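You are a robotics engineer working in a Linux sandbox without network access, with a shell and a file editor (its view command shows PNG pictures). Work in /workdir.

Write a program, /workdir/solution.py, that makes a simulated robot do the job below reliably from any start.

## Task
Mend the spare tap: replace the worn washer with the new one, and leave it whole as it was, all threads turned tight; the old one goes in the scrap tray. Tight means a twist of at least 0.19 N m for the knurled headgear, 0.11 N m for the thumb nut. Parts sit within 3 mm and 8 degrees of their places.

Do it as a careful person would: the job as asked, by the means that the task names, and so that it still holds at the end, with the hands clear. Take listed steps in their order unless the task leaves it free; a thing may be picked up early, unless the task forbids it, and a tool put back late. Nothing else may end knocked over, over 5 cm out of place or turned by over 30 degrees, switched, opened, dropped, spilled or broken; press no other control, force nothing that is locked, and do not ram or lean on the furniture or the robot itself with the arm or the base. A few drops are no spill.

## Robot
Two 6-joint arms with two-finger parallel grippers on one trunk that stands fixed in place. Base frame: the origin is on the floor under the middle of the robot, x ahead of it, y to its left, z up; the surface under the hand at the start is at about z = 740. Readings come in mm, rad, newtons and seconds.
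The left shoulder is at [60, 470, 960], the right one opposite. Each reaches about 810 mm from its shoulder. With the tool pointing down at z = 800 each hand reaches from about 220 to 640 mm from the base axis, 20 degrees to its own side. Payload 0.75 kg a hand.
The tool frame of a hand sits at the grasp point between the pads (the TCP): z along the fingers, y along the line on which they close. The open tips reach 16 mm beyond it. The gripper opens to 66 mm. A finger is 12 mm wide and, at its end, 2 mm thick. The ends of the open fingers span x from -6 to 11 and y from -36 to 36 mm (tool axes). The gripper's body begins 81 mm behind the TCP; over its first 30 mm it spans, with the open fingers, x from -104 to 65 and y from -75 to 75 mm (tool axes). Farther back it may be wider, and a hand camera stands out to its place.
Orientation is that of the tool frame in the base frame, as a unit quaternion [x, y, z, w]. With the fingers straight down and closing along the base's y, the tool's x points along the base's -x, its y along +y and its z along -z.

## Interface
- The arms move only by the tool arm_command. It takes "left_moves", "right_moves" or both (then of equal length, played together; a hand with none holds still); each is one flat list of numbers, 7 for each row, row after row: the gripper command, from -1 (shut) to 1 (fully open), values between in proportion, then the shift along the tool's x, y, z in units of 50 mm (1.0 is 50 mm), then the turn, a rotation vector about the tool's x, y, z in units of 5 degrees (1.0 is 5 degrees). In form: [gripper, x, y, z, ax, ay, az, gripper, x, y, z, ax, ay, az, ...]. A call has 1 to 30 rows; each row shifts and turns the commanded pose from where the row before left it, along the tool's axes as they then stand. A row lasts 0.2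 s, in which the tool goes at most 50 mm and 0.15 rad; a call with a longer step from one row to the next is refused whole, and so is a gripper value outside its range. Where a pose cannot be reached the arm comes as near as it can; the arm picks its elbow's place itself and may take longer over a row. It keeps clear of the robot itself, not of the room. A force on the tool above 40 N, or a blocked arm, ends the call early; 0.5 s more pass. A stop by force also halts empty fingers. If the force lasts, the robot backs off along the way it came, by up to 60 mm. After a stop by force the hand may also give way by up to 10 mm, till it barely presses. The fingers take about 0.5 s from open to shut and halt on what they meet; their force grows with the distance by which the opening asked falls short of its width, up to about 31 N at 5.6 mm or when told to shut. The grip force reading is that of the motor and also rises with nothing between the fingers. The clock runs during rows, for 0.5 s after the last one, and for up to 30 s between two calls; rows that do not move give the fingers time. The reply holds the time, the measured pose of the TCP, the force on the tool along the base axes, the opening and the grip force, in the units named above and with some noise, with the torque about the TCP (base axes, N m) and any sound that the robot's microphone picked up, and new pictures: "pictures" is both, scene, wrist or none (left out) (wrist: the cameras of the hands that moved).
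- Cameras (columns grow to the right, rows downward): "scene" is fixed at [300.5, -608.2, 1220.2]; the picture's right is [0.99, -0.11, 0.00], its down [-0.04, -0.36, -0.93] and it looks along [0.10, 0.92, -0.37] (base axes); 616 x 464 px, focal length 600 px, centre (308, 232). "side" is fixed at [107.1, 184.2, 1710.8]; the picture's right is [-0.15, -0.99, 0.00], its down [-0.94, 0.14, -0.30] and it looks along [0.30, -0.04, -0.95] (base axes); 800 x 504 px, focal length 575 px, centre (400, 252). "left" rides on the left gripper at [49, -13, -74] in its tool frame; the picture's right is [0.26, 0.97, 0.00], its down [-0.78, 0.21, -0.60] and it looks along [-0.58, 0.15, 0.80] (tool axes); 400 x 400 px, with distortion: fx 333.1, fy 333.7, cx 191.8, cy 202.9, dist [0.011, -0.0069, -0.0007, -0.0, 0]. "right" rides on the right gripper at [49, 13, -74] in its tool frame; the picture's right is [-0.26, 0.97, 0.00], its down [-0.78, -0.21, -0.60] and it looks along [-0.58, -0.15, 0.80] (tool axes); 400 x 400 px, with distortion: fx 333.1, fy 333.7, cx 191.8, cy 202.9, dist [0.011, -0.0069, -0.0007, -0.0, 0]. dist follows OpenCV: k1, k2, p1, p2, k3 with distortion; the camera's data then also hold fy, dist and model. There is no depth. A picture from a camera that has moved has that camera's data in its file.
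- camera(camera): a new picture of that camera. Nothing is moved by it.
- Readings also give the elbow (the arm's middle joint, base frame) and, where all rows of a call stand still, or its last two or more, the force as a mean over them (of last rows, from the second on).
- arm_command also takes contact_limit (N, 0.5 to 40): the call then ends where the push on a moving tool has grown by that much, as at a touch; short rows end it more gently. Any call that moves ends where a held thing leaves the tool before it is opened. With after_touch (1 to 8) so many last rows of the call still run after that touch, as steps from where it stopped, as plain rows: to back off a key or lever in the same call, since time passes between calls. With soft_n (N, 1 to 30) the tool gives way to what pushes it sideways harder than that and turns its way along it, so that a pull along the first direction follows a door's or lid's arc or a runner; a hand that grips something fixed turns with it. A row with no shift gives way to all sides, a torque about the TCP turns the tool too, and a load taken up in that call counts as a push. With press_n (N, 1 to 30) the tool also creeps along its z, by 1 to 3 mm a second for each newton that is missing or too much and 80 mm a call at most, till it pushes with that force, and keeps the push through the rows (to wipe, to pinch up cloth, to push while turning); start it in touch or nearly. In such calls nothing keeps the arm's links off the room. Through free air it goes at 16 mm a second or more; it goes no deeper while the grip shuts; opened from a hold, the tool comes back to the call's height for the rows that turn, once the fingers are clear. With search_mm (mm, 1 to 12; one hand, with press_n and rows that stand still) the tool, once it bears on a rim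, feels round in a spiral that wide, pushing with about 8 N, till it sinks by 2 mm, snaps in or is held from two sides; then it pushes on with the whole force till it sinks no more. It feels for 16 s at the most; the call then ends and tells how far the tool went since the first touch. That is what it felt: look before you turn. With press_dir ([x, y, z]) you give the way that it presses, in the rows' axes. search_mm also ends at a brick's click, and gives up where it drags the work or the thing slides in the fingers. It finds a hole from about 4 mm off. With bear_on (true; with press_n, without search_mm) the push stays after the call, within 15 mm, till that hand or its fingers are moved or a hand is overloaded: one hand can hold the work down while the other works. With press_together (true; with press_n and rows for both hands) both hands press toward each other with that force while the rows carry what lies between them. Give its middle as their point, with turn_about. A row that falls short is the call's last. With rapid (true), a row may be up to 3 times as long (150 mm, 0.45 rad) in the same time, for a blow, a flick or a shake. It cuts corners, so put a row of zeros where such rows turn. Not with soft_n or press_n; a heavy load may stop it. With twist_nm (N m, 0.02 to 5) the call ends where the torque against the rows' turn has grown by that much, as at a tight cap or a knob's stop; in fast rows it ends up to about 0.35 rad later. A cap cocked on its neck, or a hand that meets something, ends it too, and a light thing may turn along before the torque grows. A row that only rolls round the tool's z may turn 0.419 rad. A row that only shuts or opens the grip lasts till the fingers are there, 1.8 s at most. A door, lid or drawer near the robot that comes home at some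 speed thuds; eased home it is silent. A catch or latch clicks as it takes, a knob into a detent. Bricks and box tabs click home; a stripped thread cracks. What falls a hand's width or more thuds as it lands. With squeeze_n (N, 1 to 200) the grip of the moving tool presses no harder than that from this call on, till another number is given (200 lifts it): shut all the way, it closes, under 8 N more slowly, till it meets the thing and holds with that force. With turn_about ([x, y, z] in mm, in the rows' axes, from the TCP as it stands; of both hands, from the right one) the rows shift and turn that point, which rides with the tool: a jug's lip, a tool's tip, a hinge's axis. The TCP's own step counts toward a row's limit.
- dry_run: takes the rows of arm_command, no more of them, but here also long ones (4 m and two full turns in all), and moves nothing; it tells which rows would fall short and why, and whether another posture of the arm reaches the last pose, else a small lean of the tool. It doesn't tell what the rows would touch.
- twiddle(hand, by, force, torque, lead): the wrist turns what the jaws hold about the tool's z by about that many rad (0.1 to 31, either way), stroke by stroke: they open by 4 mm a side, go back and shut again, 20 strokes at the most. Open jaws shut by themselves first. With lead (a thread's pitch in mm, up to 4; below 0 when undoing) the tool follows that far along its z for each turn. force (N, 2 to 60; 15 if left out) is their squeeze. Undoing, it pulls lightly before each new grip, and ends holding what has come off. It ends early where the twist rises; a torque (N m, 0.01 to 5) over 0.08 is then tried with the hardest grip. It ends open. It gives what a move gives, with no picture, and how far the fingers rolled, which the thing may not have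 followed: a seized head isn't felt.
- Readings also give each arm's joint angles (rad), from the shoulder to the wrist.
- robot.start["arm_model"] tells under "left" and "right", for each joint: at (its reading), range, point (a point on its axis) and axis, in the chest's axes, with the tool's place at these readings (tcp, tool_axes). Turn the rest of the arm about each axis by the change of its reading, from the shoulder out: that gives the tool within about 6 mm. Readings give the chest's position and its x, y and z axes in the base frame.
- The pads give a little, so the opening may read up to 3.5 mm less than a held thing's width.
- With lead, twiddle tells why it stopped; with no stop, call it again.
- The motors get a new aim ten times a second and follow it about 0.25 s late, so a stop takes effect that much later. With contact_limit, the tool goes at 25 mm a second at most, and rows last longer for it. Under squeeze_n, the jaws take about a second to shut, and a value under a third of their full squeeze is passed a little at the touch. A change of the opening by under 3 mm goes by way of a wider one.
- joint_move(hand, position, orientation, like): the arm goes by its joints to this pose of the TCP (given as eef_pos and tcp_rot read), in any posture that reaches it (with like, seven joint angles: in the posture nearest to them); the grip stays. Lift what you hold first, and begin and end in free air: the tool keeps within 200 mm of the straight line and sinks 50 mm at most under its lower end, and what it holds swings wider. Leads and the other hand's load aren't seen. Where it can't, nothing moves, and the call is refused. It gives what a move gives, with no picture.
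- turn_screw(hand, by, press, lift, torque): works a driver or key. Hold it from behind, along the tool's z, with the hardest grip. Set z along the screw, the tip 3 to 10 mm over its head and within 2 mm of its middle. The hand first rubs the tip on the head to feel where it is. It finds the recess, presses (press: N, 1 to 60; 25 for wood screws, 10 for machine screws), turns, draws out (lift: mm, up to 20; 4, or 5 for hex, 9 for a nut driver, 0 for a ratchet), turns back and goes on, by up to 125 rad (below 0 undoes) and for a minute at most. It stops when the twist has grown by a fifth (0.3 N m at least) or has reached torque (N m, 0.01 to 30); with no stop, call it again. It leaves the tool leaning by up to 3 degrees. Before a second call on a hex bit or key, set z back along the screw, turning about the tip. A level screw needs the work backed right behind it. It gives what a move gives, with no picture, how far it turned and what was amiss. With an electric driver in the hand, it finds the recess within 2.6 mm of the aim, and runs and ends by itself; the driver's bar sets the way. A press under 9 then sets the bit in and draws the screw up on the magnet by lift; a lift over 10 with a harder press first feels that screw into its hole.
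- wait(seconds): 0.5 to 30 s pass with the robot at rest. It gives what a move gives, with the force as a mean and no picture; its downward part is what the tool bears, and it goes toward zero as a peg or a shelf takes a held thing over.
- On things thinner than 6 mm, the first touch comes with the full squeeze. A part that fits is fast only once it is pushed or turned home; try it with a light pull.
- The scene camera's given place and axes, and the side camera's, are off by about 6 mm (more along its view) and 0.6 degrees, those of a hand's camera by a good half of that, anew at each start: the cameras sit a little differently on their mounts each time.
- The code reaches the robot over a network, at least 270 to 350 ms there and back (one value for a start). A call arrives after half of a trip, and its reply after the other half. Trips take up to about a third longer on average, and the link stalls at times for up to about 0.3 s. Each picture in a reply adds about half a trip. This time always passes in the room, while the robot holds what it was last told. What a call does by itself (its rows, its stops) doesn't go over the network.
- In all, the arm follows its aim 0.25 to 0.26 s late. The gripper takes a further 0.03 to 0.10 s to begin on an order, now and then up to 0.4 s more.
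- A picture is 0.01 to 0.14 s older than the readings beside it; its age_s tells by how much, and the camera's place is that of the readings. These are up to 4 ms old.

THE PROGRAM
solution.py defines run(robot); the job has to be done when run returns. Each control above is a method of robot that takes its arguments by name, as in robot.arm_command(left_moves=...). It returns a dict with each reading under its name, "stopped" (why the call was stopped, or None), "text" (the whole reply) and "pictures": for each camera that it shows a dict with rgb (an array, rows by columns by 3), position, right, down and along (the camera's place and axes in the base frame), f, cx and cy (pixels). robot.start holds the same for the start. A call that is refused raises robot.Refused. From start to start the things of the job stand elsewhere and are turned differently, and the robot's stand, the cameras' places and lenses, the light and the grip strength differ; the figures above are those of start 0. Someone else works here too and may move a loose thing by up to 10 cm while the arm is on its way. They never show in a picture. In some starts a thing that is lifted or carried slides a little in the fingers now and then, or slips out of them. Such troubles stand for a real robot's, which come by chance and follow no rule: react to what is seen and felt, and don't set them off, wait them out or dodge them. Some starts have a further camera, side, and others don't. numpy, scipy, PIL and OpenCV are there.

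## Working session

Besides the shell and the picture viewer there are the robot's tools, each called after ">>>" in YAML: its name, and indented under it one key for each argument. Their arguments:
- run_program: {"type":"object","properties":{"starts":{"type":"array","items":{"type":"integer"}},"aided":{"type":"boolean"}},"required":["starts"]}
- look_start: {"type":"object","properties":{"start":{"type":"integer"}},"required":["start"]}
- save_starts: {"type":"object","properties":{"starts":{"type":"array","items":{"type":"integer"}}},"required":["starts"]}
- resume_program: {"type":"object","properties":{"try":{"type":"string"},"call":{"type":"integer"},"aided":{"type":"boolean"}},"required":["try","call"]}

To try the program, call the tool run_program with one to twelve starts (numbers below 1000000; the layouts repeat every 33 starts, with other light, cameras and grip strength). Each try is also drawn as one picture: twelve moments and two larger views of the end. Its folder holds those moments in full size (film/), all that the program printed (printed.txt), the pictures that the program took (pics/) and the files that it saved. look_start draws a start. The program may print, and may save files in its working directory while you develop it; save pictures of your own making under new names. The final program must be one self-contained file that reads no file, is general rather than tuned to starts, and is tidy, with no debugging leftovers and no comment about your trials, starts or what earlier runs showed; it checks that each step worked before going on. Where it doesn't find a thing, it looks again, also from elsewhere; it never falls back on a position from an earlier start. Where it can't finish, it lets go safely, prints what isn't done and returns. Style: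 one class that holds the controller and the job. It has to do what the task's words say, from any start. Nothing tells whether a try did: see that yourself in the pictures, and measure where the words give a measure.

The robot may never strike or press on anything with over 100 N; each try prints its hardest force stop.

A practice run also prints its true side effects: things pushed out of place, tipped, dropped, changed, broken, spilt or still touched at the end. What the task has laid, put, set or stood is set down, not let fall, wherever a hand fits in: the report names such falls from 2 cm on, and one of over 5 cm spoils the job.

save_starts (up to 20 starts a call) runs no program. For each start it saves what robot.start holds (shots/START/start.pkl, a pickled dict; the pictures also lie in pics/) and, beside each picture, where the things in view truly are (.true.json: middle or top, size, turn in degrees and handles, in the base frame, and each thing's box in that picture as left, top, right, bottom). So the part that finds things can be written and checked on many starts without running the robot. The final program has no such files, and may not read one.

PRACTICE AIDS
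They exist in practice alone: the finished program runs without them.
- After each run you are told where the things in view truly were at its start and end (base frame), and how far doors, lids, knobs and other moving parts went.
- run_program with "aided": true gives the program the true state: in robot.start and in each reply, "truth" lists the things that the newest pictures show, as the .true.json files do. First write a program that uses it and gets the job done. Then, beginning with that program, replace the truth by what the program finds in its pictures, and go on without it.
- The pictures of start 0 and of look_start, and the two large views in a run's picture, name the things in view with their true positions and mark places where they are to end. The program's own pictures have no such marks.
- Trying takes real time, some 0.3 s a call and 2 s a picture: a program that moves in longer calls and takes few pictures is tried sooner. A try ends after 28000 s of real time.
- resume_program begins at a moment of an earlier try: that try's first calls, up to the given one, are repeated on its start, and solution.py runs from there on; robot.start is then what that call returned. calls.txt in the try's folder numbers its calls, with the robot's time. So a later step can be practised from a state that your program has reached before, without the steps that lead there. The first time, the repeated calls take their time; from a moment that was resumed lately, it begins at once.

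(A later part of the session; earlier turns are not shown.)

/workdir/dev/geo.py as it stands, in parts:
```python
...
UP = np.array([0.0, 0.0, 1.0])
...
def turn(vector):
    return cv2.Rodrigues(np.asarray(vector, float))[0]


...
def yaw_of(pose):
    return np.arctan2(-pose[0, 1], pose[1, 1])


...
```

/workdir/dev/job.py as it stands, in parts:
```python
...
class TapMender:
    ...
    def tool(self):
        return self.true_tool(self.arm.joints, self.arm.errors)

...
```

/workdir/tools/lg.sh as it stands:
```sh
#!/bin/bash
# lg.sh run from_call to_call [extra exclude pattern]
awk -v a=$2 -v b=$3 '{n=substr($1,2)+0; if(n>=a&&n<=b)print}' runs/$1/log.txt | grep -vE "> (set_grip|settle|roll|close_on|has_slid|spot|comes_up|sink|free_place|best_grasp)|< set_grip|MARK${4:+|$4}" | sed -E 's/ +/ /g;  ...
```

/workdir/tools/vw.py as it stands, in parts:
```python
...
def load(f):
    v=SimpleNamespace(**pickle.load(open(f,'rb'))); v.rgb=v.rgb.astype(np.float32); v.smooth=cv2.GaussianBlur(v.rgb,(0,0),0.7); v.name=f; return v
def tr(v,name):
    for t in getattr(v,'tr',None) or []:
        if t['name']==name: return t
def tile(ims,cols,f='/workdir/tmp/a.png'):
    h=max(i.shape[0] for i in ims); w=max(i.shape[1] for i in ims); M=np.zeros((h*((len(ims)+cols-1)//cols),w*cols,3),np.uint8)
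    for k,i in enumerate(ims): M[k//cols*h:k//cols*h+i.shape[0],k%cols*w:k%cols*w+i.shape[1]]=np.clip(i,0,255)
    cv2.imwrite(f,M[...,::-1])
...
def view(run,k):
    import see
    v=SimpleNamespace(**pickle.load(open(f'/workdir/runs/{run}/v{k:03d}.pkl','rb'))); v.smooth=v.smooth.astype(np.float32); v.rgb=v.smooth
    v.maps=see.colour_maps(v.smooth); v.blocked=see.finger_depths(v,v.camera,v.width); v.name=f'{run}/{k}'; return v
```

```bash
cd /workdir; tools/lg.sh 030_start5 213 320 | head -190
```

```text
213 move [0.6 -0. 1.27] <[62.08 157.08 111.73] y-33> j-0.11 F[1.4 -1.1 -1.1] Mz 0.07 w 29.6
213 > put_on new washer
213 > fetch new washer
214 < best_grasp <[169.51 -23.65 41.28] y-72 l[3.02 -9.48]> 
215 move [-0.26 -2.91 0.55] <[165.3 -6.76 112.47] y-72> j-0.69 F[-5.9 5.5 -0.9] Mz -0.04 w 65.5
216 move [1.17 -1.18 3.71] <[163.92 -8.47 99.98] y-73> j-0.70 F[3.6 -2.8 -0.6] Mz 0.03 w 65.5
217 look 33 new washer [169.6 -23.3] z0.0 y0.0 t0
217 < spot {pose=<[170.66 -20.97 0.] y0 l[-0. 0.]> score=0.96} 
219 move [-0.79 1.04 -1.43] <[171.69 -22.68 62.71] y-72> j-0.69 F[-6.6 4.9 0.7] Mz 0.11 w 29.6
220 move [-2.41 -0.5 -0.73] <[173.21 -21.16 42.01] y-72> j-0.70 F[6.1 -5.5 0.1] Mz 0.02 w 29.6
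221 look 34 new washer [169.6 -23.3] z0.0 y0.0 t0
222 trim [0.65 -0.32 -2.47] <[171.16 -21.49 43.76] y-72> j-0.69 F[-8.5 7.4 1.2] Mz 0.01 w 29.6
223 trim [-0.93 0.54 -1.58] <[172.69 -22.28 42.86] y-72> j-0.70 F[6.3 -5.8 -0.7] Mz 0.0 w 29.6
224 trim [0.92 -1.03 1.43] <[170.9 -20.8 39.86] y-72> j-0.70 F[0.8 0.6 -0.5] Mz 0.0 w 29.6
225 trim [-0.25 0.01 1.14] <[172.02 -21.78 40.14] y-72> j-0.70 F[3.1 -2.8 -0.5] Mz 0.03 w 29.6
226 < close_on in_hand [8.15 -0.38 39.43] tilt [-10. 0.08] part <[171.56 -21.09 0.] y0 l[-0. 0.]> w 10.4 
227 look 35 new washer [169.6 -23.3] z0.0 y1.0 t1
228 move [2.03 -1.59 5.43] <[170.58 -20.89 59.79] y-72> j-0.69 F[0.2 -1. -2.7] Mz -0.03 w 10.4
229 look 36 new washer [167.6 -21.3] z19.0 y0.0 t1
229 < has_slid False in_hand [7.96 -0.13 39.46] tilt [-10. 0.08] part <[169.83 -19.6 19.57] y-0 l[0.57 -0.57]> w 10.4 0.98 0.98 [0.05 0.94] [0.78 -0.2
229 > offer new washer
230 move [0.57 -0.12 3.39] <[170.06 -20.86 133.07] y-73> j-0.67 F[12.3 -10.2 0.2] Mz -0.1 w 10.4
231 move [-0.44 -1.58 -1.75] <[0.72 0.78 138.21] y-54> j-0.08 F[-0.6 0.8 -2.1] Mz -0.08 w 10.4
232 move [-2.07 0.88 -4.15] <[2.19 -1.31 136.4] y-54> j-0.08 F[1.6 -2.8 -0.9] Mz 0.02 w 10.4
233 look 37 new washer [0. 0.] z97.0 y19.0 t1
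233 < has_slid False in_hand [7.96 -0.13 39.46] tilt [-10. 0.08] part <[2.07 -0.88 96.15] y18 l[-0.7 0.43]> w 10.4 0.53 0.52 [2.76 2.54] [2.41 -0.63 -
233 > thread_on -0.95 [0. 0. 0.]
234 move [1.19 -1.89 -0.18] <[-0.58 1.05 122.43] y-54> j-0.09 F[-0.4 0.1 -1.5] Mz 0.03 w 10.4
235 trim [-0.83 1.11 -0.56] <[1.18 -1.43 122.82] y-54> j-0.09 F[2.3 -3.3 -0.3] Mz 0.0 w 10.4
236 trim [-0.31 0.17 -0.57] <[0.76 -0.64 122.82] y-54> j-0.09 F[3.7 -4.7 -0.5] Mz 0.01 w 10.4
237 trim [-0.9 -0.26 -0.36] <[1.37 -0.34 114.6] y-54> j-0.09 F[0.1 0.3 -0.8] Mz 0.07 w 10.4
237 < sink True 
238 move [-1.17 -0.37 -2.1] <[1.51 -0.09 100.35] y-54> j-0.09 F[-2.6 2.5 -2.6] Mz 0.0 w 10.4
239 trim [-1.36 0.21 -0.11] <[1.74 -0.6 98.36] y-54> j-0.09 F[0. -0.1 -1.5] Mz 0.0 w 10.4
239 < sink True 
239 < thread_on True 
241 move [-0.46 0.13 -1.43] <[2.05 -0.7 119.78] y-54> j-0.09 F[1.5 -1.9 -1.] Mz -0.05 w 30.4
241 > inspect new washer
242 move [0.03 0.99 -1.21] <[2. -1.61 126.19] y-54> j-0.09 F[2.8 -4.3 0.] Mz 0.01 w 30.4
243 move [0.98 -0.64 0.12] <[-2.39 12.53 124.88] y-83> j-0.61 F[0. -1.2 -0.9] Mz 0.02 w 30.4
244 look 38 new washer [-1. 0.] z58.0 y19.0 t0
244 < inspect {pose=<[0. 0. 70.] y-0 l[0. 0.]> score=0.00 rise=12.00} 
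244 > put_on headgear
244 > fetch headgear
245 < best_grasp <[156.14 43.23 28.] y-83 l[0. 0.]> 
246 move [1.85 -2.67 -1.28] <[152.55 60.84 126.28] y-83> j-0.91 F[-7.1 6.7 -2.] Mz -0.06 w 66.0
247 move [0.56 0.62 1.45] <[153.83 57.56 91.55] y-83> j-0.90 F[2.1 -1.8 -0.1] Mz -0.01 w 66.0
248 look 39 headgear [154.8 42.] z0.0 y132.0 t0
248 < spot {pose=<[155.67 43.11 0.] y-0 l[-0. -0.]> score=0.95} 
250 move [0.44 1.16 1.35] <[155.28 41.48 96.65] y-83> j-0.87 F[4.5 -3.8 0.3] Mz 0.05 w 52.0
251 move [1.36 -0.63 2.32] <[154.46 43.17 25.68] y-83> j-0.88 F[-4.3 2.1 0.2] Mz 0.04 w 52.0
252 look 40 headgear [154.8 42.] z0.0 y132.0 t0
253 trim [-0.66 -0.11 0.75] <[156.67 43.2 27.25] y-83> j-0.88 F[5. -3.8 -2.7] Mz -0.02 w 52.0
254 < close_on in_hand [-0.01 -0.18 27.25] tilt [0.35 -0.07] part <[155.93 43.62 0.] y-83 l[0. -0.]> w 36.9 
255 look 41 headgear [154.8 42.] z0.0 y132.0 t0
256 move [0.39 0.3 3.85] <[155.95 43.06 48.4] y-83> j-0.88 F[8.8 -5.8 -4.2] Mz 0.02 w 36.9
257 look 42 headgear [154.8 41.] z21.0 y132.0 t0
257 < has_slid False in_hand [-0.06 -0.01 27.25] tilt [0.35 -0.07] part <[155.72 43.29 21.15] y-83 l[0.36 -0.29]> w 36.9 0.92 0.94 [3.47 1.47] [0.46 -
257 > offer headgear
258 move [2.51 -0.43 4.13] <[153.63 43.38 132.11] y-83> j-0.88 F[-0.3 -0.6 -3.1] Mz -0.06 w 36.9
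260 move [0.04 -0.54 -1.09] <[-0.12 0.61 139.34] y50> j1.72 F[0. -0.8 -2.3] Mz -0.07 w 36.9
261 look 43 headgear [-2. -1.] z113.0 y-95.0 t0
261 < has_slid False in_hand [-0.06 -0.01 27.25] tilt [0.35 -0.07] part <[-0.04 0.54 112.09] y50 l[-0.26 -0.07]> w 36.9 0.75 0.75 [2.28 2.27] [1.25 0.
261 > thread_on 1.01 [0. 0. 0.]
262 move [1.15 -2.11 1.82] <[-1.11 1.99 126.43] y58> j1.86 F[-0.6 2.1 -3.7] Mz -0.11 w 36.9
263 trim [-0.71 0.05 -2.05] <[0.49 0.12 130.3] y58> j1.87 F[-0.6 0.8 -1.9] Mz 0.0 w 36.9
264 trim [-0.08 0.12 0.33] <[0. -0. 127.92] y58> j1.87 F[0.6 -1. -2.9] Mz -0.05 w 36.9
265 trim [-0.23 -1.03 2.94] <[0.26 0.78 117.31] y58> j1.87 F[0.6 -0.3 -3.9] Mz -0.05 w 36.9
265 < sink True 
266 trim [-0.57 -0.53 0.53] <[0.73 0.15 108.72] y58> j1.87 F[-0.4 1.2 -4.] Mz -0.03 w 36.9
267 trim [-0.77 -0.33 0.33] <[0.92 -0.05 108.92] y58> j1.87 F[-1.4 2.9 -2.7] Mz -0.03 w 36.9
268 trim [-0.93 0.06 0.13] <[1.04 -0.34 109.12] y58> j1.87 F[1. -1.2 -2.7] Mz 0.08 w 36.9
269 trim [-1.13 0.27 -0.17] <[1.23 -0.54 109.42] y58> j1.87 F[1.6 -1.4 -2.6] Mz 0.08 w 36.9
270 trim [0.73 0.61 -0.23] <[-0.38 -0.88 109.47] y58> j1.86 F[2. -1.8 -2.9] Mz -0.05 w 36.9
271 trim [-0.06 0.15 -1.9] <[0.36 -0.57 104.14] y58> j1.87 F[-1.8 1.1 0.8] Mz 0.0 w 36.9
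272 trim [-0.16 0.15 -2.] <[0.46 -0.58 104.24] y58> j1.86 F[-2.9 2.4 -2.7] Mz -0.01 w 36.9
272 < sink True 
273 trim [0.27 0.08 -2.03] <[0.15 -0.5 104.27] y58> j1.86 F[-3.6 5.3 -2.2] Mz 0.01 w 36.9
274 trim [0.07 0.38 -2.03] <[0.35 -0.8 104.27] y58> j1.86 F[-0.4 0.3 -2.1] Mz 0.04 w 36.9
274 < sink True 
274 < thread_on True 
274 > catches
275 < roll True <[0.65 -1.08 104.45] y162> j-2.61 F[-0.9 0.8 -2.1] Mz 0.05 w 36.9
276 trim [-1.1 1.49 -4.18] <[1.49 -2.24 114.63] y162> j-2.61 F[2.7 -3.2 -1.3] Mz 0.02 w 36.9
276 < comes_up True 
276 < catches False 
276 > draw_out
277 move [0.92 -1.25 -1.91] <[-1.07 1.16 123.85] y161> j-2.60 F[-2. 0.8 -2.9] Mz -0.06 w 36.9
278 move [-1.67 1.82 -2.32] <[1.38 -1.54 131.57] y162> j-2.60 F[4.2 -6.3 -0.8] Mz 0.01 w 36.9
279 trim [0.22 -1.08 -1.35] <[-0.25 1.02 130.6] y162> j-2.60 F[-1.5 2.3 -2.3] Mz -0.05 w 36.9
280 move [-0.11 1.01 -2.35] <[-0.22 0.15 138.6] y162> j-2.60 F[0.6 -0.6 -1.7] Mz -0.05 w 36.9
282 move [0.03 1.1 -1.04] <[0.06 -1.02 139.29] y50> j1.72 F[0.8 -1.7 -2.] Mz 0.0 w 36.9
283 look 44 headgear [-1.1 -3.] z113.0 y-95.0 t0
283 < has_slid False in_hand [-0.06 -0.01 27.25] tilt [0.35 -0.07] part <[-0.03 -1.1 112.04] y81 l[0.11 -0.04]> w 36.9 0.76 0.77 [2.89 2.27] [0.68 0.4
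283 > thread_on 1.01 [0. 0. 0.]
284 move [0.77 -1.38 -0.79] <[-0.72 1.38 129.04] y58> j1.86 F[-2.1 2.4 -2.6] Mz 0.0 w 36.9
285 trim [0.51 -0.49 -0.79] <[-0.51 0.59 129.04] y58> j1.87 F[-2.6 3.9 -2.4] Mz -0.03 w 36.9
286 trim [0.41 -0.29 -0.99] <[-0.42 0.39 129.24] y58> j1.87 F[-2.7 2.6 -2.2] Mz 0.06 w 36.9
287 trim [-0.68 0.19 -0.29] <[0.75 -0.24 120.54] y58> j1.86 F[-2.7 3.4 -2.1] Mz -0.02 w 36.9
287 < sink True 
288 move [-0.83 1.55 0.14] <[0.81 -1.34 109.11] y58> j1.87 F[1.2 -2.8 -1.3] Mz 0.02 w 36.9
289 trim [-0.37 0.56 0.34] <[0.4 -0.45 108.91] y58> j1.86 F[0.1 -0.4 -2.5] Mz 0.03 w 36.9
290 trim [0.05 0.01 0.24] <[-0. 0.05 109.01] y58> j1.86 F[-2.2 2. -2.1] Mz 0.02 w 36.9
291 trim [-0.02 0.6 -1.67] <[0.14 -0.56 103.92] y58> j1.86 F[-1.9 3.9 -2.7] Mz 0.02 w 36.9
292 trim [-0.22 0.7 -1.67] <[0.34 -0.66 103.92] y58> j1.86 F[-0.7 1.5 -2.2] Mz 0.03 w 36.9
292 < sink True 
293 trim [0.36 0.19 -1.69] <[-0.16 -0.18 103.94] y58> j1.86 F[-1.9 2.3 -3.3] Mz 0.01 w 36.9
294 trim [-0.55 1.05 -1.67] <[0.65 -0.96 103.92] y58> j1.86 F[0.2 -0.4 -2.] Mz 0.0 w 36.9
294 < sink True 
294 < thread_on True 
294 > catches
295 < roll True <[1.54 -1.16 104.11] y162> j-2.61 F[0.9 -1.8 -2.1] Mz 0.06 w 36.9
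296 trim [-0.94 0.94 -1.67] <[2.21 -1.81 111.78] y161> j-2.61 F[1.8 -1.7 -2.6] Mz -0.02 w 36.9
296 < comes_up True 
296 < catches False 
296 > draw_out
297 move [0.5 1.7 -3.74] <[-0.74 -1.43 124.26] y162> j-2.60 F[0.4 -0.1 -2.3] Mz 0.01 w 36.9
298 move [0.28 0.07 -3.02] <[-0.46 -0.04 132.27] y162> j-2.60 F[0.9 -2.8 -1.6] Mz 0.03 w 36.9
299 move [-0.31 0.46 0.78] <[-0.18 -0.43 135.47] y162> j-2.60 F[2.4 -4.2 -3.3] Mz -0.02 w 36.9
301 move [-1.99 3.26 -2.9] <[1.77 -2.88 141.15] y50> j1.72 F[3.7 -5.5 -1.5] Mz 0.03 w 36.9
302 look 45 headgear [-0.1 -4.] z115.0 y-95.0 t1
302 < has_slid True in_hand [0.97 0.83 24.64] tilt [2.59 -0.61] part <[0.66 -3.46 116.51] y81 l[-1.56 -1.48]> w 36.9 0.71 0.75 [3.45 4.29] [1.03 0.84 
302 > thread_on 0.93 [0.59 0.8 0.]
303 move [1.32 -1.39 0.6] <[0.97 3.38 124.98] y53> j1.75 F[1.6 -1.3 -1.4] Mz -0.03 w 36.9
304 trim [1.13 -1.28 0.5] <[1.17 3.28 125.08] y53> j1.75 F[-1.4 0.5 -2.5] Mz 0.02 w 36.9
305 trim [-0.48 0.65 0.32] <[2.6 1.6 125.26] y54> j1.75 F[1.8 -2.6 -1.5] Mz -0.01 w 36.9
306 trim [0.62 -0.01 0.2] <[1.59 2.19 125.38] y54> j1.75 F[-1.5 1.4 -1.7] Mz 0.0 w 36.9
307 trim [0.17 0.58 0.1] <[2. 1.69 125.48] y53> j1.74 F[1.2 -1.9 -1.9] Mz 0.06 w 36.9
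308 trim [-0.35 0.12 -2.57] <[2.53 1.99 120.16] y53> j1.75 F[0. 0.5 -1.] Mz 0.0 w 36.9
309 trim [-0.57 0.82 -0.67] <[2.75 1.29 118.26] y53> j1.75 F[0.4 0.7 -1.5] Mz 0.05 w 36.9
309 < sink True 
310 move [-0.08 -0.71 0.51] <[2.4 2.83 106.06] y53> j1.74 F[0.7 -0.9 -2.9] Mz 0.0 w 36.9
311 trim [-0.5 -0.17 0.41] <[2.8 2.33 106.16] y53> j1.74 F[0. -0.2 -1.1] Mz -0.04 w 36.9
312 trim [0.06 -0.04 -2.51] <[2.34 2.21 102.08] y54> j1.74 F[-1.9 2.7 -0.9] Mz -0.03 w 36.9
313 trim [-0.08 -0.08 -2.49] <[2.44 2.22 102.07] y53> j1.74 F[0.4 0.3 1.6] Mz -0.15 w 36.9
313 < sink True 
314 trim [-0.7 -0.9 -2.41] <[2.54 2.2 101.98] y53> j1.73 F[2.4 -1.3 3.6] Mz -0.01 w 36.9
315 trim [-0.58 -0.82 -2.53] <[2.45 2.19 102.09] y53> j1.73 F[-4.3 6.3 -0.8] Mz 0.0 w 36.9
315 < sink False 
315 < thread_on False 
315 > draw_out
316 move [-0.8 0.61 2.26] <[2.52 0.75 112.08] y53> j1.74 F[4.2 -4.3 -3.6] Mz -0.02 w 36.9
317 move [0.8 -0.29 1.76] <[0.96 1.57 124.81] y54> j1.75 F[1.7 -0.2 -3.1] Mz -0.02 w 36.9
318 move [-0.26 -0.19 -0.98] <[1.16 1.79 134.62] y54> j1.75 F[0.1 1.9 -1.7] Mz 0.03 w 36.9
319 move [-0.26 1.72 -0.88] <[2.03 -0.42 136.45] y50> j1.68 F[1.7 -2.2 -1.7] Mz -0.01 w 36.9
320 look 46 headgear [-0. -2.] z110.0 y-95.0 t1
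320 < has_slid False in_hand [0.97 0.83 24.64] tilt [2.59 -0.61] part <[0.26 -1.72 111.88] y86 l[-0.01 0.19]> w 36.9 0.73 0.75 [4.18 1.48] [-1.55 -0.1
320 > thread_on 0.96 [-0.57 -0.82 0.]
```

```bash
cd /workdir; cat > tools/err.py <<'EOF'
import sys,glob,pickle,re; sys.path[:0]=['/workdir/dev','/workdir/tools']
import numpy as np
from geo import *
np.set_printoptions(precision=1,suppress=True,linewidth=200)
TN={'nut':'thumb nut','handle':'cross handle','bell':'bell cover','headgear':'knurled headgear','worn washer':'worn washer','new washer':'new washer','tray':'scrap tray'}
SH=np.array([60,470.])
def rows(run):
    out=[]
    for f in sorted(glob.glob(f'{run}/v*.pkl')):
        v=pickle.load(open(f,'rb'))
        if not v['held']: continue
        p=v['tool']@v['in_hand']; rel=p[:3,3]-v['tap'][:3,3]
        if np.hypot(*rel[:2])>10: continue
        t=[t for t in v['tr'] if t['name']==TN[v['held']]]
        if not t: continue
        t=t[0]; b=lambda q:np.arctan2(*(q[:2]-SH)[::-1])
        R=turn(UP*(b(v['tap'][:3,3])-b(v['true_tap'])))
        tru=R@np.r_[np.array(t['centre'][:2])-v['true_tap'][:2],t['foot_top_z'][0]-740]
        h={'nut':8,'handle':6,'bell':20,'headgear':38,'worn washer':20,'new washer':20}[v['held']]
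        est=rel+np.r_[p[:2,2]*h,0]
        e=tru-est
        out.append((v['k'],v['held'],np.degrees(yaw_of(v['tool'])-b(v['tap'][:3,3])),turn(-UP*b(v['tap'][:3,3]))@e,turn(-UP*yaw_of(v['tool']))@e,t['tilt']))
    return out
if __name__=='__main__':
  for run in sys.argv[1:]:
    print(run.split('/')[-1]); last=None; acc=[]
    R=rows(run); groups=[]
    for r in R:
        if groups and groups[-1][-1][1]==r[1] and r[0]-groups[-1][-1][0]==1: groups[-1].append(r)
        else: groups.append([r])
    for g in groups:
        g2=g[:2]
        print(f'  {g[0][0]:3d} {g[0][1]:12s} n{len(g)} roll {g[0][2]:5.0f} radial/lat/z',np.mean([r[3] for r in g2],0),'fwd/left',np.mean([r[4] for r in g2],0)[:2],'tilt',[r[5] for r in g2])
EOF
python3 tools/err.py runs/030_start{5,6,11,12,2,4}
```

```text
030_start5
   18 nut          n1 roll   216 radial/lat/z [ 0.4 -0.3 -0. ] fwd/left [-0.1  0.5] tilt [0]
   21 handle       n1 roll     9 radial/lat/z [ 0.1  0.9 -1.5] fwd/left [0.2 0.9] tilt [2]
   24 bell         n1 roll    -0 radial/lat/z [-0.6  0.4 -0. ] fwd/left [-0.6  0.4] tilt [1]
   27 headgear     n1 roll   216 radial/lat/z [ 0.5 -0.1 -0.4] fwd/left [-0.4  0.4] tilt [0]
   30 worn washer  n1 roll     0 radial/lat/z [ 0.2 -1.   0.7] fwd/left [ 0.2 -1. ] tilt [1]
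   37 new washer   n1 roll     0 radial/lat/z [-1.7 -1.1  0.8] fwd/left [-1.7 -1.1] tilt [1]
   43 headgear     n8 roll   104 radial/lat/z [ 0.5 -2.1  0.9] fwd/left [-2.2  0. ] tilt [0, 0]
030_start6
   18 nut          n1 roll   213 radial/lat/z [-0.4 -0.5 -0. ] fwd/left [0.6 0.2] tilt [0]
   21 handle       n1 roll    -1 radial/lat/z [ 0.1 -1.  -1.3] fwd/left [ 0.1 -1. ] tilt [3]
   24 bell         n1 roll    -0 radial/lat/z [-0.1 -0.2  0.1] fwd/left [-0.1 -0.2] tilt [0]
   27 headgear     n1 roll   213 radial/lat/z [0.2 0.9 0.3] fwd/left [-0.7 -0.6] tilt [0]
   30 worn washer  n1 roll    -0 radial/lat/z [-0.5  0.4  0.3] fwd/left [-0.5  0.4] tilt [1]
   37 new washer   n1 roll     0 radial/lat/z [ 0.4 -0.3  0.3] fwd/left [ 0.4 -0.3] tilt [0]
   43 headgear     n8 roll   104 radial/lat/z [-1.2 -0.4 -2.3] fwd/left [-0.1  1.2] tilt [1, 0]
030_start11
   18 nut          n1 roll   210 radial/lat/z [ 0.2 -0.  -0.5] fwd/left [-0.2  0.2] tilt [0]
   21 handle       n1 roll     8 radial/lat/z [ 0.7  0.  -1.5] fwd/left [ 0.7 -0.1] tilt [1]
   24 bell         n1 roll     0 radial/lat/z [-0.5  0.2  0.1] fwd/left [-0.5  0.2] tilt [1]
   27 headgear     n1 roll   210 radial/lat/z [ 0.5 -0.2  0.1] fwd/left [-0.3  0.4] tilt [0]
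   30 worn washer  n1 roll    -0 radial/lat/z [ 0.9  0.8 -6.4] fwd/left [0.9 0.8] tilt [1]
   37 new washer   n1 roll    -0 radial/lat/z [ 1.1  0.9 -0.4] fwd/left [1.1 0.9] tilt [0]
   43 headgear     n8 roll   104 radial/lat/z [-0.   0.9 -3.1] fwd/left [ 0.9 -0.2] tilt [1, 0]
030_start12
   18 nut          n1 roll   207 radial/lat/z [ 0.1  0.7 -0.4] fwd/left [-0.4 -0.6] tilt [0]
   21 handle       n1 roll     0 radial/lat/z [-0.4 -0.7 -1.2] fwd/left [-0.4 -0.7] tilt [1]
   24 bell         n1 roll     0 radial/lat/z [-1.4 -0.5 -0. ] fwd/left [-1.4 -0.5] tilt [0]
   27 headgear     n1 roll   208 radial/lat/z [ 0.4 -0.5  0.1] fwd/left [-0.1  0.6] tilt [0]
   30 worn washer  n1 roll    -0 radial/lat/z [ 0.6 -0.3  0.1] fwd/left [ 0.6 -0.3] tilt [0]
   42 new washer   n8 roll    -0 radial/lat/z [ 0.7  0.1 -2.6] fwd/left [0.7 0.1] tilt [1, 6]
030_start2
   18 nut          n1 roll   210 radial/lat/z [-0.1  0.8 -0.7] fwd/left [-0.3 -0.8] tilt [0]
   21 handle       n1 roll     8 radial/lat/z [ 0.2  0.4 -0.5] fwd/left [0.3 0.4] tilt [1]
   24 bell         n1 roll    -0 radial/lat/z [-0.2  0.2 -0.8] fwd/left [-0.2  0.2] tilt [0]
   27 headgear     n1 roll   209 radial/lat/z [0.1 0.7 0. ] fwd/left [-0.4 -0.6] tilt [0]
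   30 worn washer  n1 roll    -1 radial/lat/z [0.4 0.6 0.3] fwd/left [0.4 0.6] tilt [1]
   37 new washer   n1 roll    -0 radial/lat/z [-0.4 -0.3 -0.1] fwd/left [-0.4 -0.3] tilt [1]
   43 headgear     n1 roll   104 radial/lat/z [0.4 0.9 0.5] fwd/left [ 0.8 -0.6] tilt [0]
   49 bell         n1 roll     0 radial/lat/z [0.8 0.9 0.2] fwd/left [0.8 0.9] tilt [0]
   58 handle       n1 roll   -30 radial/lat/z [-1.7  0.1  0.8] fwd/left [-1.5 -0.8] tilt [2]
   64 nut          n1 roll   150 radial/lat/z [0.6 0.4 0.3] fwd/left [-0.3 -0.7] tilt [1]
030_start4
   18 nut          n1 roll   210 radial/lat/z [-0.   0.2 -0.7] fwd/left [-0.1 -0.2] tilt [1]
   21 handle       n1 roll    -0 radial/lat/z [ 0.4 -0.5 -2.2] fwd/left [ 0.4 -0.5] tilt [3]
   24 bell         n1 roll    -0 radial/lat/z [ 0.4 -0.4 -0.4] fwd/left [ 0.4 -0.4] tilt [1]
   27 headgear     n1 roll   209 radial/lat/z [ 0.5 -0.  -0.2] fwd/left [-0.4  0.2] tilt [0]
   30 worn washer  n1 roll     0 radial/lat/z [-0.2 -0.3  0.4] fwd/left [-0.2 -0.3] tilt [1]
   40 new washer   n1 roll     0 radial/lat/z [ 1.8 -0.8 -1.1] fwd/left [ 1.8 -0.8] tilt [0]
   46 headgear     n1 roll   104 radial/lat/z [ 0.3 -0.7 -1.2] fwd/left [-0.8 -0.1] tilt [0]
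   52 bell         n1 roll     0 radial/lat/z [-0.6 -0.8 -3.8] fwd/left [-0.6 -0.8] tilt [1]
   61 handle       n1 roll     9 radial/lat/z [ 0.4 -1.1 -1.2] fwd/left [ 0.2 -1.2] tilt [2]
   67 nut          n1 roll   150 radial/lat/z [-0.1 -0.3 -0.2] fwd/left [-0.   0.3] tilt [1]
```

```bash
cd /workdir; for s in 6 11 4 12; do echo == $s; grep -E "< has_slid|· look|< close_on|X " runs/030_start$s/log.txt | awk 'BEGIN{p=""} /· look/{l=$0} /has_slid/{print l; print $0} /X /{print}' | sed -E 's/ +/ /g; s/\[ /[/g; s/^\[([0-9]+) [0-9]+s\]/\1/; s/tilt \[[^]]*\] part//; s/ l\[[^]]*\]>/>/' | paste - - | cut -c1-230 | sed -E 's/· look //; s/\t[0-9]+ < has_slid//; s/in_hand//' | grep -E "washer|headgear|bell" | head -22; done
```

```text
== 6
131 24 bell [-2. -0.] z157.0 y-90.0 t0 False  [1.21 -0.46 30.16]  <[-1.85 0.04 156.86] y0> w 47.4 0.87 0.86 [0.48 0.61] [0.14 0.1 0.01]
134 25 bell [-96.9 197.6] z32.0 y-80.0 t0 False  [1.21 -0.46 30.16]  <[-95.93 198.58 32.68] y14> w 47.0 0.92 0.92 [1.17 1.18] [-0.69 0.19 0.6 ]
180 27 headgear [-0. 1.] z112.0 y26.0 t0 False  [-0.1 0.79 29.54]  <[-0.76 0.59 111.66] y169> w 37.1 0.77 0.78 [2.78 3.55] [0.14 -0.71 -2.1 ]
184 28 headgear [-118.6 42.2] z32.0 y-179.0 t0 False  [-0.1 0.79 29.54]  <[-116.3 44.25 31.89] y-36> w 37.1 0.61 0.61 [2.29 4.78] [1.07 -1.05 -2.32]
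200 30 worn washer [-1. 1.] z96.0 y-90.0 t1 False  [2.31 -0.59 40.45]  <[-1.14 0.45 95.74] y-0> w 10.6 0.95 0.96 [2.7 1.71] [-0.01 0.85 -0.77]
205 32 worn washer [52.6 163.8] z36.0 y-71.0 t0 False  [2.31 -0.59 40.45]  <[53.56 163.11 36.53] y19> w 10.6 0.95 0.98 [3.61 2. ] [-0.27 0.92 -1.33]
224 36 new washer [-112.7 -23.7] z22.0 y50.0 t1 False  [1.67 -0.27 41.04]  <[-111.95 -21.64 21.88] y-0> w 10.6 0.95 0.97 [2.13 0.43] [-0.26 -0.07 -1.31]
228 37 new washer [1. -1.] z91.0 y76.0 t0 False  [1.67 -0.27 41.04]  <[0.89 -0.52 90.72] y27> w 10.6 0.51 0.53 [1.65 0.55] [0.67 -0.28 -3.09]
253 42 headgear [-119.7 43.2] z22.0 y-179.0 t0 False  [0.05 -0.36 27.53]  <[-119.68 44.35 22.07] y-35> w 37.1 0.82 0.85 [4.22 0.69] [-0.31 -0.11 -2.48]
256 43 headgear [-2. 1.] z108.0 y-65.0 t1 False  [0.05 -0.36 27.53]  <[-2.01 0.49 110.19] y75> w 36.8 0.72 0.74 [3.63 5.08] [-0.42 1.13 -0.16]
270 44 headgear [-1. 1.] z108.0 y-65.0 t0 True  [0.55 1.27 27.72]  <[-0.61 0.82 110.15] y116> w 36.8 0.00 0.72 [5.14 8.5 ] [0.5 1.63 0.19]
286 45 headgear [1. -2.] z109.0 y-64.0 t1 False  [0.55 1.27 27.72]  <[0.09 -1.53 111.72] y116> w 36.8 0.71 0.72 [4.03 4.52] [0.28 -1.2 0.58]
300 46 headgear [2. 0.] z108.0 y-64.0 t1 False  [0.55 1.27 27.72]  <[0.93 0.3 110.83] y123> w 36.8 0.71 0.72 [3.47 3.89] [-0.16 -1.04 0.91]
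319 47 headgear [1. -1.] z109.0 y-63.0 t1 False  [0.55 1.27 27.72]  <[0.76 -0.35 112.83] y-153> w 36.8 0.71 0.72 [5.41 3.92] [0.65 -1.34 1.19]
335 48 headgear [-0. 1.] z107.0 y-63.0 t0 True  [-0.36 -0.21 28.8 ]  <[0.42 1.02 109.04] y-97> w 36.8 0.68 0.73 [4.94 7.26] [-0.91 -1.48 1.08]
349 49 headgear [0. 0.] z109.0 y-63.0 t1 False  [-0.36 -0.21 28.8 ]  <[0.71 -0.3 112.45] y-58> w 36.8 0.71 0.72 [2.9 3.5] [0.48 0.34 1.16]
364 50 headgear [-1. -0.] z107.0 y-63.0 t0 False  [-0.36 -0.21 28.8 ]  <[-0.69 0.88 110.75] y9> w 36.8 0.73 0.73 [3.78 4.98] [0.73 0.27 1.36]
373 X offer the headgear does not go on	373 X put_on the headgear does not go on
376 51 headgear [-118.6 42.2] z29.0 y-160.0 t0 False  [-0.36 -0.21 28.8 ]  <[-118.04 43.86 32.36] y-67> w 36.8 0.65 0.65 [4.73 4. ] [1.16 0.24 1.19]
== 11
126 24 bell [-1. 2.] z155.0 y-90.0 t1 False  [1.6 0.06 30.45]  <[-1.05 1.59 154.87] y0> w 47.0 0.77 0.77 [1.34 1.18] [0.54 -0.03 -0.1 ]
129 25 bell [147.5 77.9] z34.0 y-173.0 t0 False  [1.6 0.06 30.45]  <[146.42 77.1 33. ] y-87> w 46.6 0.88 0.88 [0.58 0.41] [-0.65 0.01 1.05]
173 27 headgear [1. -1.] z111.0 y26.0 t0 True  [-0.97 0.37 25.62]  <[-0.28 -1.69 112.64] y158> w 37.3 0.73 0.78 [6.58 4.7 ] [-0.8 1.53 -1.71]
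176 28 headgear [154.9 213.1] z28.0 y120.0 t2 False  [-0.97 0.37 25.62]  <[154.72 213.16 28.47] y-109> w 37.3 0.93 0.93 [1.07 1.85] [0.11 -0.4 -0.32]
196 30 worn washer [3. -1.9] z92.0 y-86.0 t1 True  [1.94 0.32 45.82]  <[2.65 -2.48 93.18] y0> w 10.6 0.87 0.96 [3.21 6.63] [-0.86 0.1 5.24]
201 32 worn washer [52.8 167.1] z35.0 y-65.0 t2 False  [1.94 0.32 45.82]  <[52.14 166.57 35.13] y22> w 10.6 0.98 0.98 [1.11 1.5 ] [0.3 -0.05 0.34]
225 36 new washer [65.7 -87.7] z19.0 y-33.0 t0 False  [4.03 -0.07 38.32]  <[64.54 -88.66 18.59] y0> w 10.6 0.91 0.92 [6.29 3.62] [-1.32 0.71 -2.14]
230 37 new washer [0. -1.] z94.0 y116.0 t0 False  [4.03 -0.07 38.32]  <[-1.3 -0.75 94.39] y150> w 10.6 0.50 0.53 [3.75 1.6 ] [-0.65 -0.25 -1.9 ]
253 42 headgear [156.8 215.1] z22.0 y120.0 t1 False  [0.82 -0.06 28.03]  <[156.02 214.01 22.62] y-109> w 37.3 0.92 0.92 [0.97 1.48] [0.13 -0.21 0.27]
257 43 headgear [2. 1.] z110.0 y-74.0 t1 False  [0.82 -0.06 28.03]  <[1.67 0.41 113.63] y53> w 36.9 0.71 0.72 [0.67 6.71] [-0.33 0.23 0.41]
272 44 headgear [-0. 1.] z107.0 y-74.0 t0 False  [0.82 -0.06 28.03]  <[-0.73 0.66 109.61] y94> w 36.9 0.72 0.74 [0.89 4.99] [-0.87 0.38 1.39]
285 45 headgear [2. 2.] z106.0 y-73.0 t0 False  [0.82 -0.06 28.03]  <[0.65 0.91 109.25] y141> w 36.7 0.71 0.72 [2.46 8.1 ] [0.38 -0.14 1.07]
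304 46 headgear [0. -1.] z107.0 y-72.0 t0 False  [0.82 -0.06 28.03]  <[-0.31 -0.13 110.31] y-172> w 36.9 0.68 0.71 [7.17 6.56] [2.03 0.36 1.28]
316 47 headgear [0. 0.] z110.0 y-72.0 t0 False  [0.82 -0.06 28.03]  <[-0.14 0.19 113.04] y-169> w 36.9 0.71 0.71 [6.14 3.94] [1.8 0.32 0.96]
328 48 headgear [-1. 2.] z107.0 y-72.0 t0 False  [0.82 -0.06 28.03]  <[-1.38 1.92 110.84] y-106> w 36.9 0.71 0.71 [4.63 5.22] [1.26 0.54 0.8 ]
339 49 headgear [0. -1.] z108.0 y-72.0 t1 False  [0.82 -0.06 28.03]  <[0.37 -1.14 112.29] y-78> w 36.9 0.69 0.70 [6.42 4.39] [1.76 0.1 1.32]
350 50 headgear [0. -2.] z109.0 y-72.0 t0 True  [2.9 1.43 29.01]  <[-0.9 -2.32 111.34] y-15> w 36.9 0.60 0.71 [8.1 11.15] [2.09 1.49 0.98]
361 X offer the headgear does not go on	361 X put_on the headgear does not go on
365 51 headgear [-80.4 70.4] z29.0 y61.0 t1 False  [2.9 1.43 29.01]  <[-81. 68.47 32.6 ] y150> w 36.9 0.90 0.88 [3.71 2.39] [0.49 -0.86 0.96]
== 4
127 24 bell [-2. 1.] z157.0 y-90.0 t1 False  [1.75 -0.35 29.37]  <[-2.2 1.82 157.4 ] y-0> w 47.3 0.67 0.67 [0.18 0.8 ] [0.21 -0.01 -0.54]
130 25 bell [-100.4 -67.8] z34.0 y150.0 t1 False  [1.75 -0.35 29.37]  <[-98.97 -66.79 33.06] y-120> w 47.3 0.76 0.75 [0.12 1.12] [0.12 -0.01 -0.33]
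174 27 headgear [1. -1.] z108.0 y19.0 t0 False  [0.67 0.05 27.58]  <[0.8 -0.71 108.22] y165> w 37.0 0.80 0.80 [1.17 2.45] [0.76 -0.48 -2.31]
178 28 headgear [-106.5 59.1] z32.0 y-105.0 t0 False  [0.67 0.05 27.58]  <[-105.37 60.04 32.03] y41> w 37.0 0.87 0.87 [3.32 4.52] [0.67 0.84 -1.99]
195 30 worn washer [-2. 1.] z96.0 y-90.0 t1 False  [2.45 -0.53 41.46]  <[-1.8 1.19 95.61] y0> w 10.4 0.94 0.95 [2.51 1.51] [0.12 0.68 -1.34]
200 32 worn washer [52.6 164.4] z36.0 y-79.0 t0 False  [2.45 -0.53 41.46]  <[52.77 164.56 36.53] y22> w 10.6 0.95 0.98 [4.15 2.45] [-0.13 0.88 -2.28]
228 39 new washer [-112.4 -186. ] z23.0 y102.0 t0 False  [2.26 -0.02 39.81]  <[-111.71 -183.41 22.31] y0> w 10.6 0.96 0.98 [6.95 3.9 ] [-2.31 -0.02 -0.77]
232 40 new washer [-2. -1.] z95.0 y125.0 t0 False  [2.26 -0.02 39.81]  <[-2.7 0.64 96.1 ] y23> w 10.6 0.47 0.47 [1.17 0.13] [0.42 -0.17 -2.05]
260 45 headgear [-107.5 59.1] z25.0 y-105.0 t0 False  [0.91 0.9 27.45]  <[-106.93 60.4 25.32] y41> w 36.9 0.86 0.87 [3.64 2.17] [-0.35 -0.18 -1.98]
263 46 headgear [-1. 1.] z107.0 y-86.0 t0 False  [0.91 0.9 27.45]  <[-1.12 1.83 108.17] y60> w 36.9 0.74 0.74 [2.74 3.66] [0.07 0.22 -1.95]
321 51 bell [-99.4 -66.8] z24.0 y149.0 t0 False  [1.77 -0.31 28.91]  <[-97.85 -66.48 24.41] y-120> w 46.9 0.78 0.78 [0.47 0.75] [-0.57 0.09 0.89]
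325 52 bell [-3. 3.] z115.0 y-102.0 t1 True  [2.53 -0.15 31.82]  <[-2.53 3.81 115.86] y-15> w 46.8 0.00 0.86 [5.75 6.52] [0.76 0.15 2.9 ]
== 12
126 24 bell [-1. 0.] z156.0 y-90.0 t0 False  [0.79 0.06 28.98]  <[0.39 -0.66 156.03] y-0> w 47.3 0.63 0.63 [1.83 2.09] [0.88 -0.26 -0.53]
129 25 bell [-46.8 205.8] z33.0 y-72.0 t0 False  [0.79 0.06 28.98]  <[-45.77 205.9 33.5 ] y18> w 47.3 0.90 0.90 [2.1 2.18] [0.7 -0.29 0.05]
172 27 headgear [1. -1.] z109.0 y20.0 t0 False  [0.51 0.24 26.86]  <[1.22 -0.34 108.89] y163> w 37.1 0.78 0.79 [3.16 1.52] [0.34 0.13 -3.02]
176 28 headgear [-120.7 20.9] z34.0 y-168.0 t0 True  [0.76 -0.45 23.59]  <[-120.78 20.78 36.82] y-25> w 37.1 0.68 0.76 [3.69 4.97] [0.25 -0.69 -3.27]
192 30 worn washer [-1. 0.] z96.0 y-90.0 t0 False  [3.46 0.07 41.84]  <[-1.25 0.71 95.94] y-0> w 10.4 0.93 0.96 [4.8 2.55] [-1.22 0.04 -1.6 ]
197 32 worn washer [57.5 162.1] z36.0 y-71.0 t0 False  [3.46 0.07 41.84]  <[57.13 162.69 36.07] y19> w 10.4 0.96 0.98 [3.61 2. ] [-1.06 -0.05 -0.87]
230 41 new washer [-75. 68.2] z24.0 y168.0 t1 False  [1.68 -0.22 40.31]  <[-74.1 67.19 23.51] y-0> w 10.6 0.96 0.97 [1.13 1.49] [0.79 0.14 -2.54]
234 42 new washer [-1. 1.] z91.0 y169.0 t1 True  [1.19 -0.32 35.82]  <[-0.58 0.62 95.05] y1> w 10.6 0.45 0.55 [6.03 2.2 ] [-0.48 -0.1 -4.49]
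245 43 new washer [2. -1.] z87.0 y170.0 t6 False  [1.19 -0.32 35.82]  <[0.74 -0.07 92.71] y1> w 10.6 0.50 0.49 [0.58 0.65] [0.44 -0.06 -0.51]
257 44 new washer [2. -1.] z88.0 y169.0 t5 False  [1.19 -0.32 35.82]  <[-0.79 0.67 93.24] y1> w 10.6 0.52 0.53 [3.74 4. ] [-1.25 0.26 -0.33]
270 45 new washer [1. -0.] z87.0 y169.0 t5 False  [1.19 -0.32 35.82]  <[-0. 0.63 92.11] y1> w 10.6 0.46 0.49 [0.92 0.56] [-0.29 -0.18 -0.02]
281 46 new washer [0. 0.] z88.0 y169.0 t6 False  [1.19 -0.32 35.82]  <[-0.52 0.85 93.64] y1> w 10.6 0.46 0.45 [1.87 1.93] [0.71 0.2 -0.06]
292 47 new washer [1. -0.] z85.0 y169.0 t6 False  [1.19 -0.32 35.82]  <[-0.13 0.47 90.54] y1> w 10.6 0.46 0.44 [2.29 2.25] [0.96 -0.07 -0.2 ]
304 48 new washer [2. -1.] z89.0 y169.0 t5 False  [1.19 -0.32 35.82]  <[0.91 -0.64 94.12] y1> w 10.6 0.50 0.48 [1.97 1.74] [0.68 0. 0.18]
315 49 new washer [2. -2.] z89.0 y169.0 t5 False  [1.19 -0.32 35.82]  <[1.45 -1.89 94.16] y1> w 10.6 0.55 0.53 [1.67 1.54] [0.66 0.16 -0.12]
326 X offer the new washer does not go on	326 X put_on the new washer does not go on
329 50 new washer [-72.1 61.1] z27.0 y168.0 t5 False  [1.19 -0.32 35.82]  <[-72.76 60.89 31.99] y-0> w 10.6 0.97 0.96 [3.9 2.09] [0.83 0.28 1.58]
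```

```bash
cd /workdir; cat > tmp/show.py <<'EOF'
import sys; sys.path.insert(0,'/workdir/tools')
from vw import *
ims=[]
cols=int(sys.argv[1]); k=float(sys.argv[2])
for a in sys.argv[3:]:
    run,ks=a.split(':')
    for n in ks.split(','):
        v=view(run,int(n)); im=cv2.resize(v.rgb,None,fx=k,fy=k,interpolation=cv2.INTER_CUBIC).clip(0,255).astype(np.uint8)
        cv2.putText(im,f'{run[-7:]} {n}',(3,14),0,0.5,(255,255,255),1); ims.append(im)
tile(ims,cols)
EOF
python3 tmp/show.py 4 1 030_start6:41,42,43,44 030_start11:41,42,43,44 030_start12:40,41,42,43
```

```text
(no output)
```

View /workdir/tmp/a.png

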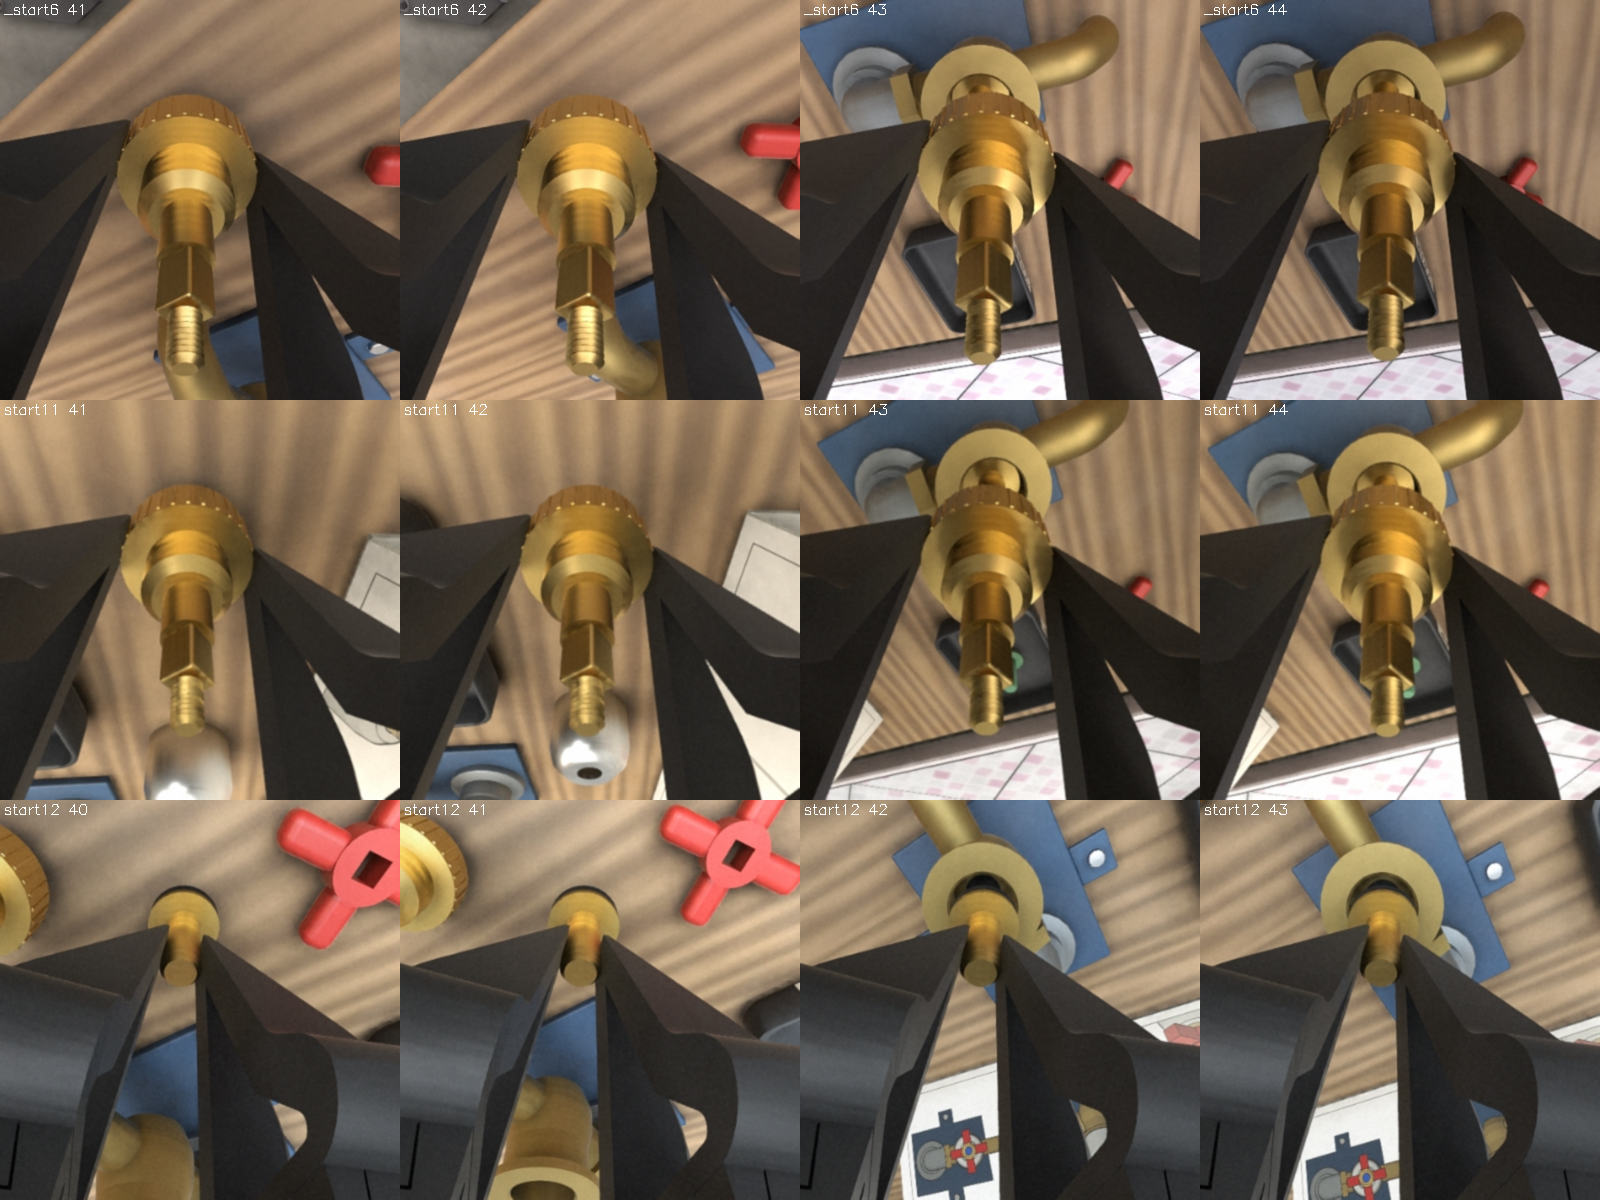

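```bash
cd /workdir; cat > tmp/blink.py <<'EOF'
import sys; sys.path.insert(0,'/workdir/tools')
from vw import *
ims=[]
for a in sys.argv[1:]:
    run,ks=a.split(':'); k0,k1=map(int,ks.split(','))
    A,B=view(run,k0),view(run,k1)
    g=lambda v:cv2.resize(v.rgb.mean(-1)[60:390,100:280],None,fx=2.6,fy=2.6,interpolation=cv2.INTER_CUBIC)
    ims.append(np.dstack([g(A),g(B),g(B)])*1.2)
    print(A.tool@A.in_hand-A.tap,B.tool@B.in_hand-B.tap,tr(A,'knurled headgear'),tr(B,'knurled headgear'),sep='\n')
tile(ims,len(ims))
EOF
python3 tmp/blink.py 030_start6:42,43 030_start11:42,43 030_start5:42,43 | grep -E "name|^ \[ ?-?0\.[0-9]* +-?0\.[0-9]* +-?0\." | cut -c1-250
```

```text
 [ -0.     0.01  -0.   110.19]
{'name': 'knurled headgear', 'centre': [317.0, 145.0, 800.0], 'size': [38.0, 38.0, 76.0], 'yaw': -179.0, 'tilt': 0, 'foot_top_z': [762.0, 838.0]}
{'name': 'knurled headgear', 'centre': [434.0, 101.0, 886.0], 'size': [38.0, 38.0, 76.0], 'yaw': -65.0, 'tilt': 1, 'foot_top_z': [848.0, 924.0]}
{'name': 'knurled headgear', 'centre': [497.0, 312.0, 800.0], 'size': [38.0, 38.0, 76.0], 'yaw': 120.0, 'tilt': 1, 'foot_top_z': [762.0, 838.0]}
{'name': 'knurled headgear', 'centre': [338.0, 101.0, 889.0], 'size': [38.0, 38.0, 76.0], 'yaw': -74.0, 'tilt': 1, 'foot_top_z': [850.0, 927.0]}
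 [ -0.98  -0.88  -0.01  43.29]
 [ -0.01  -0.01  -0.    21.15]
{'name': 'knurled headgear', 'centre': [490.0, 144.0, 799.0], 'size': [38.0, 38.0, 76.0], 'yaw': 132.0, 'tilt': 0, 'foot_top_z': [761.0, 837.0]}
{'name': 'knurled headgear', 'centre': [334.0, 99.0, 891.0], 'size': [38.0, 38.0, 76.0], 'yaw': -95.0, 'tilt': 0, 'foot_top_z': [853.0, 929.0]}
```

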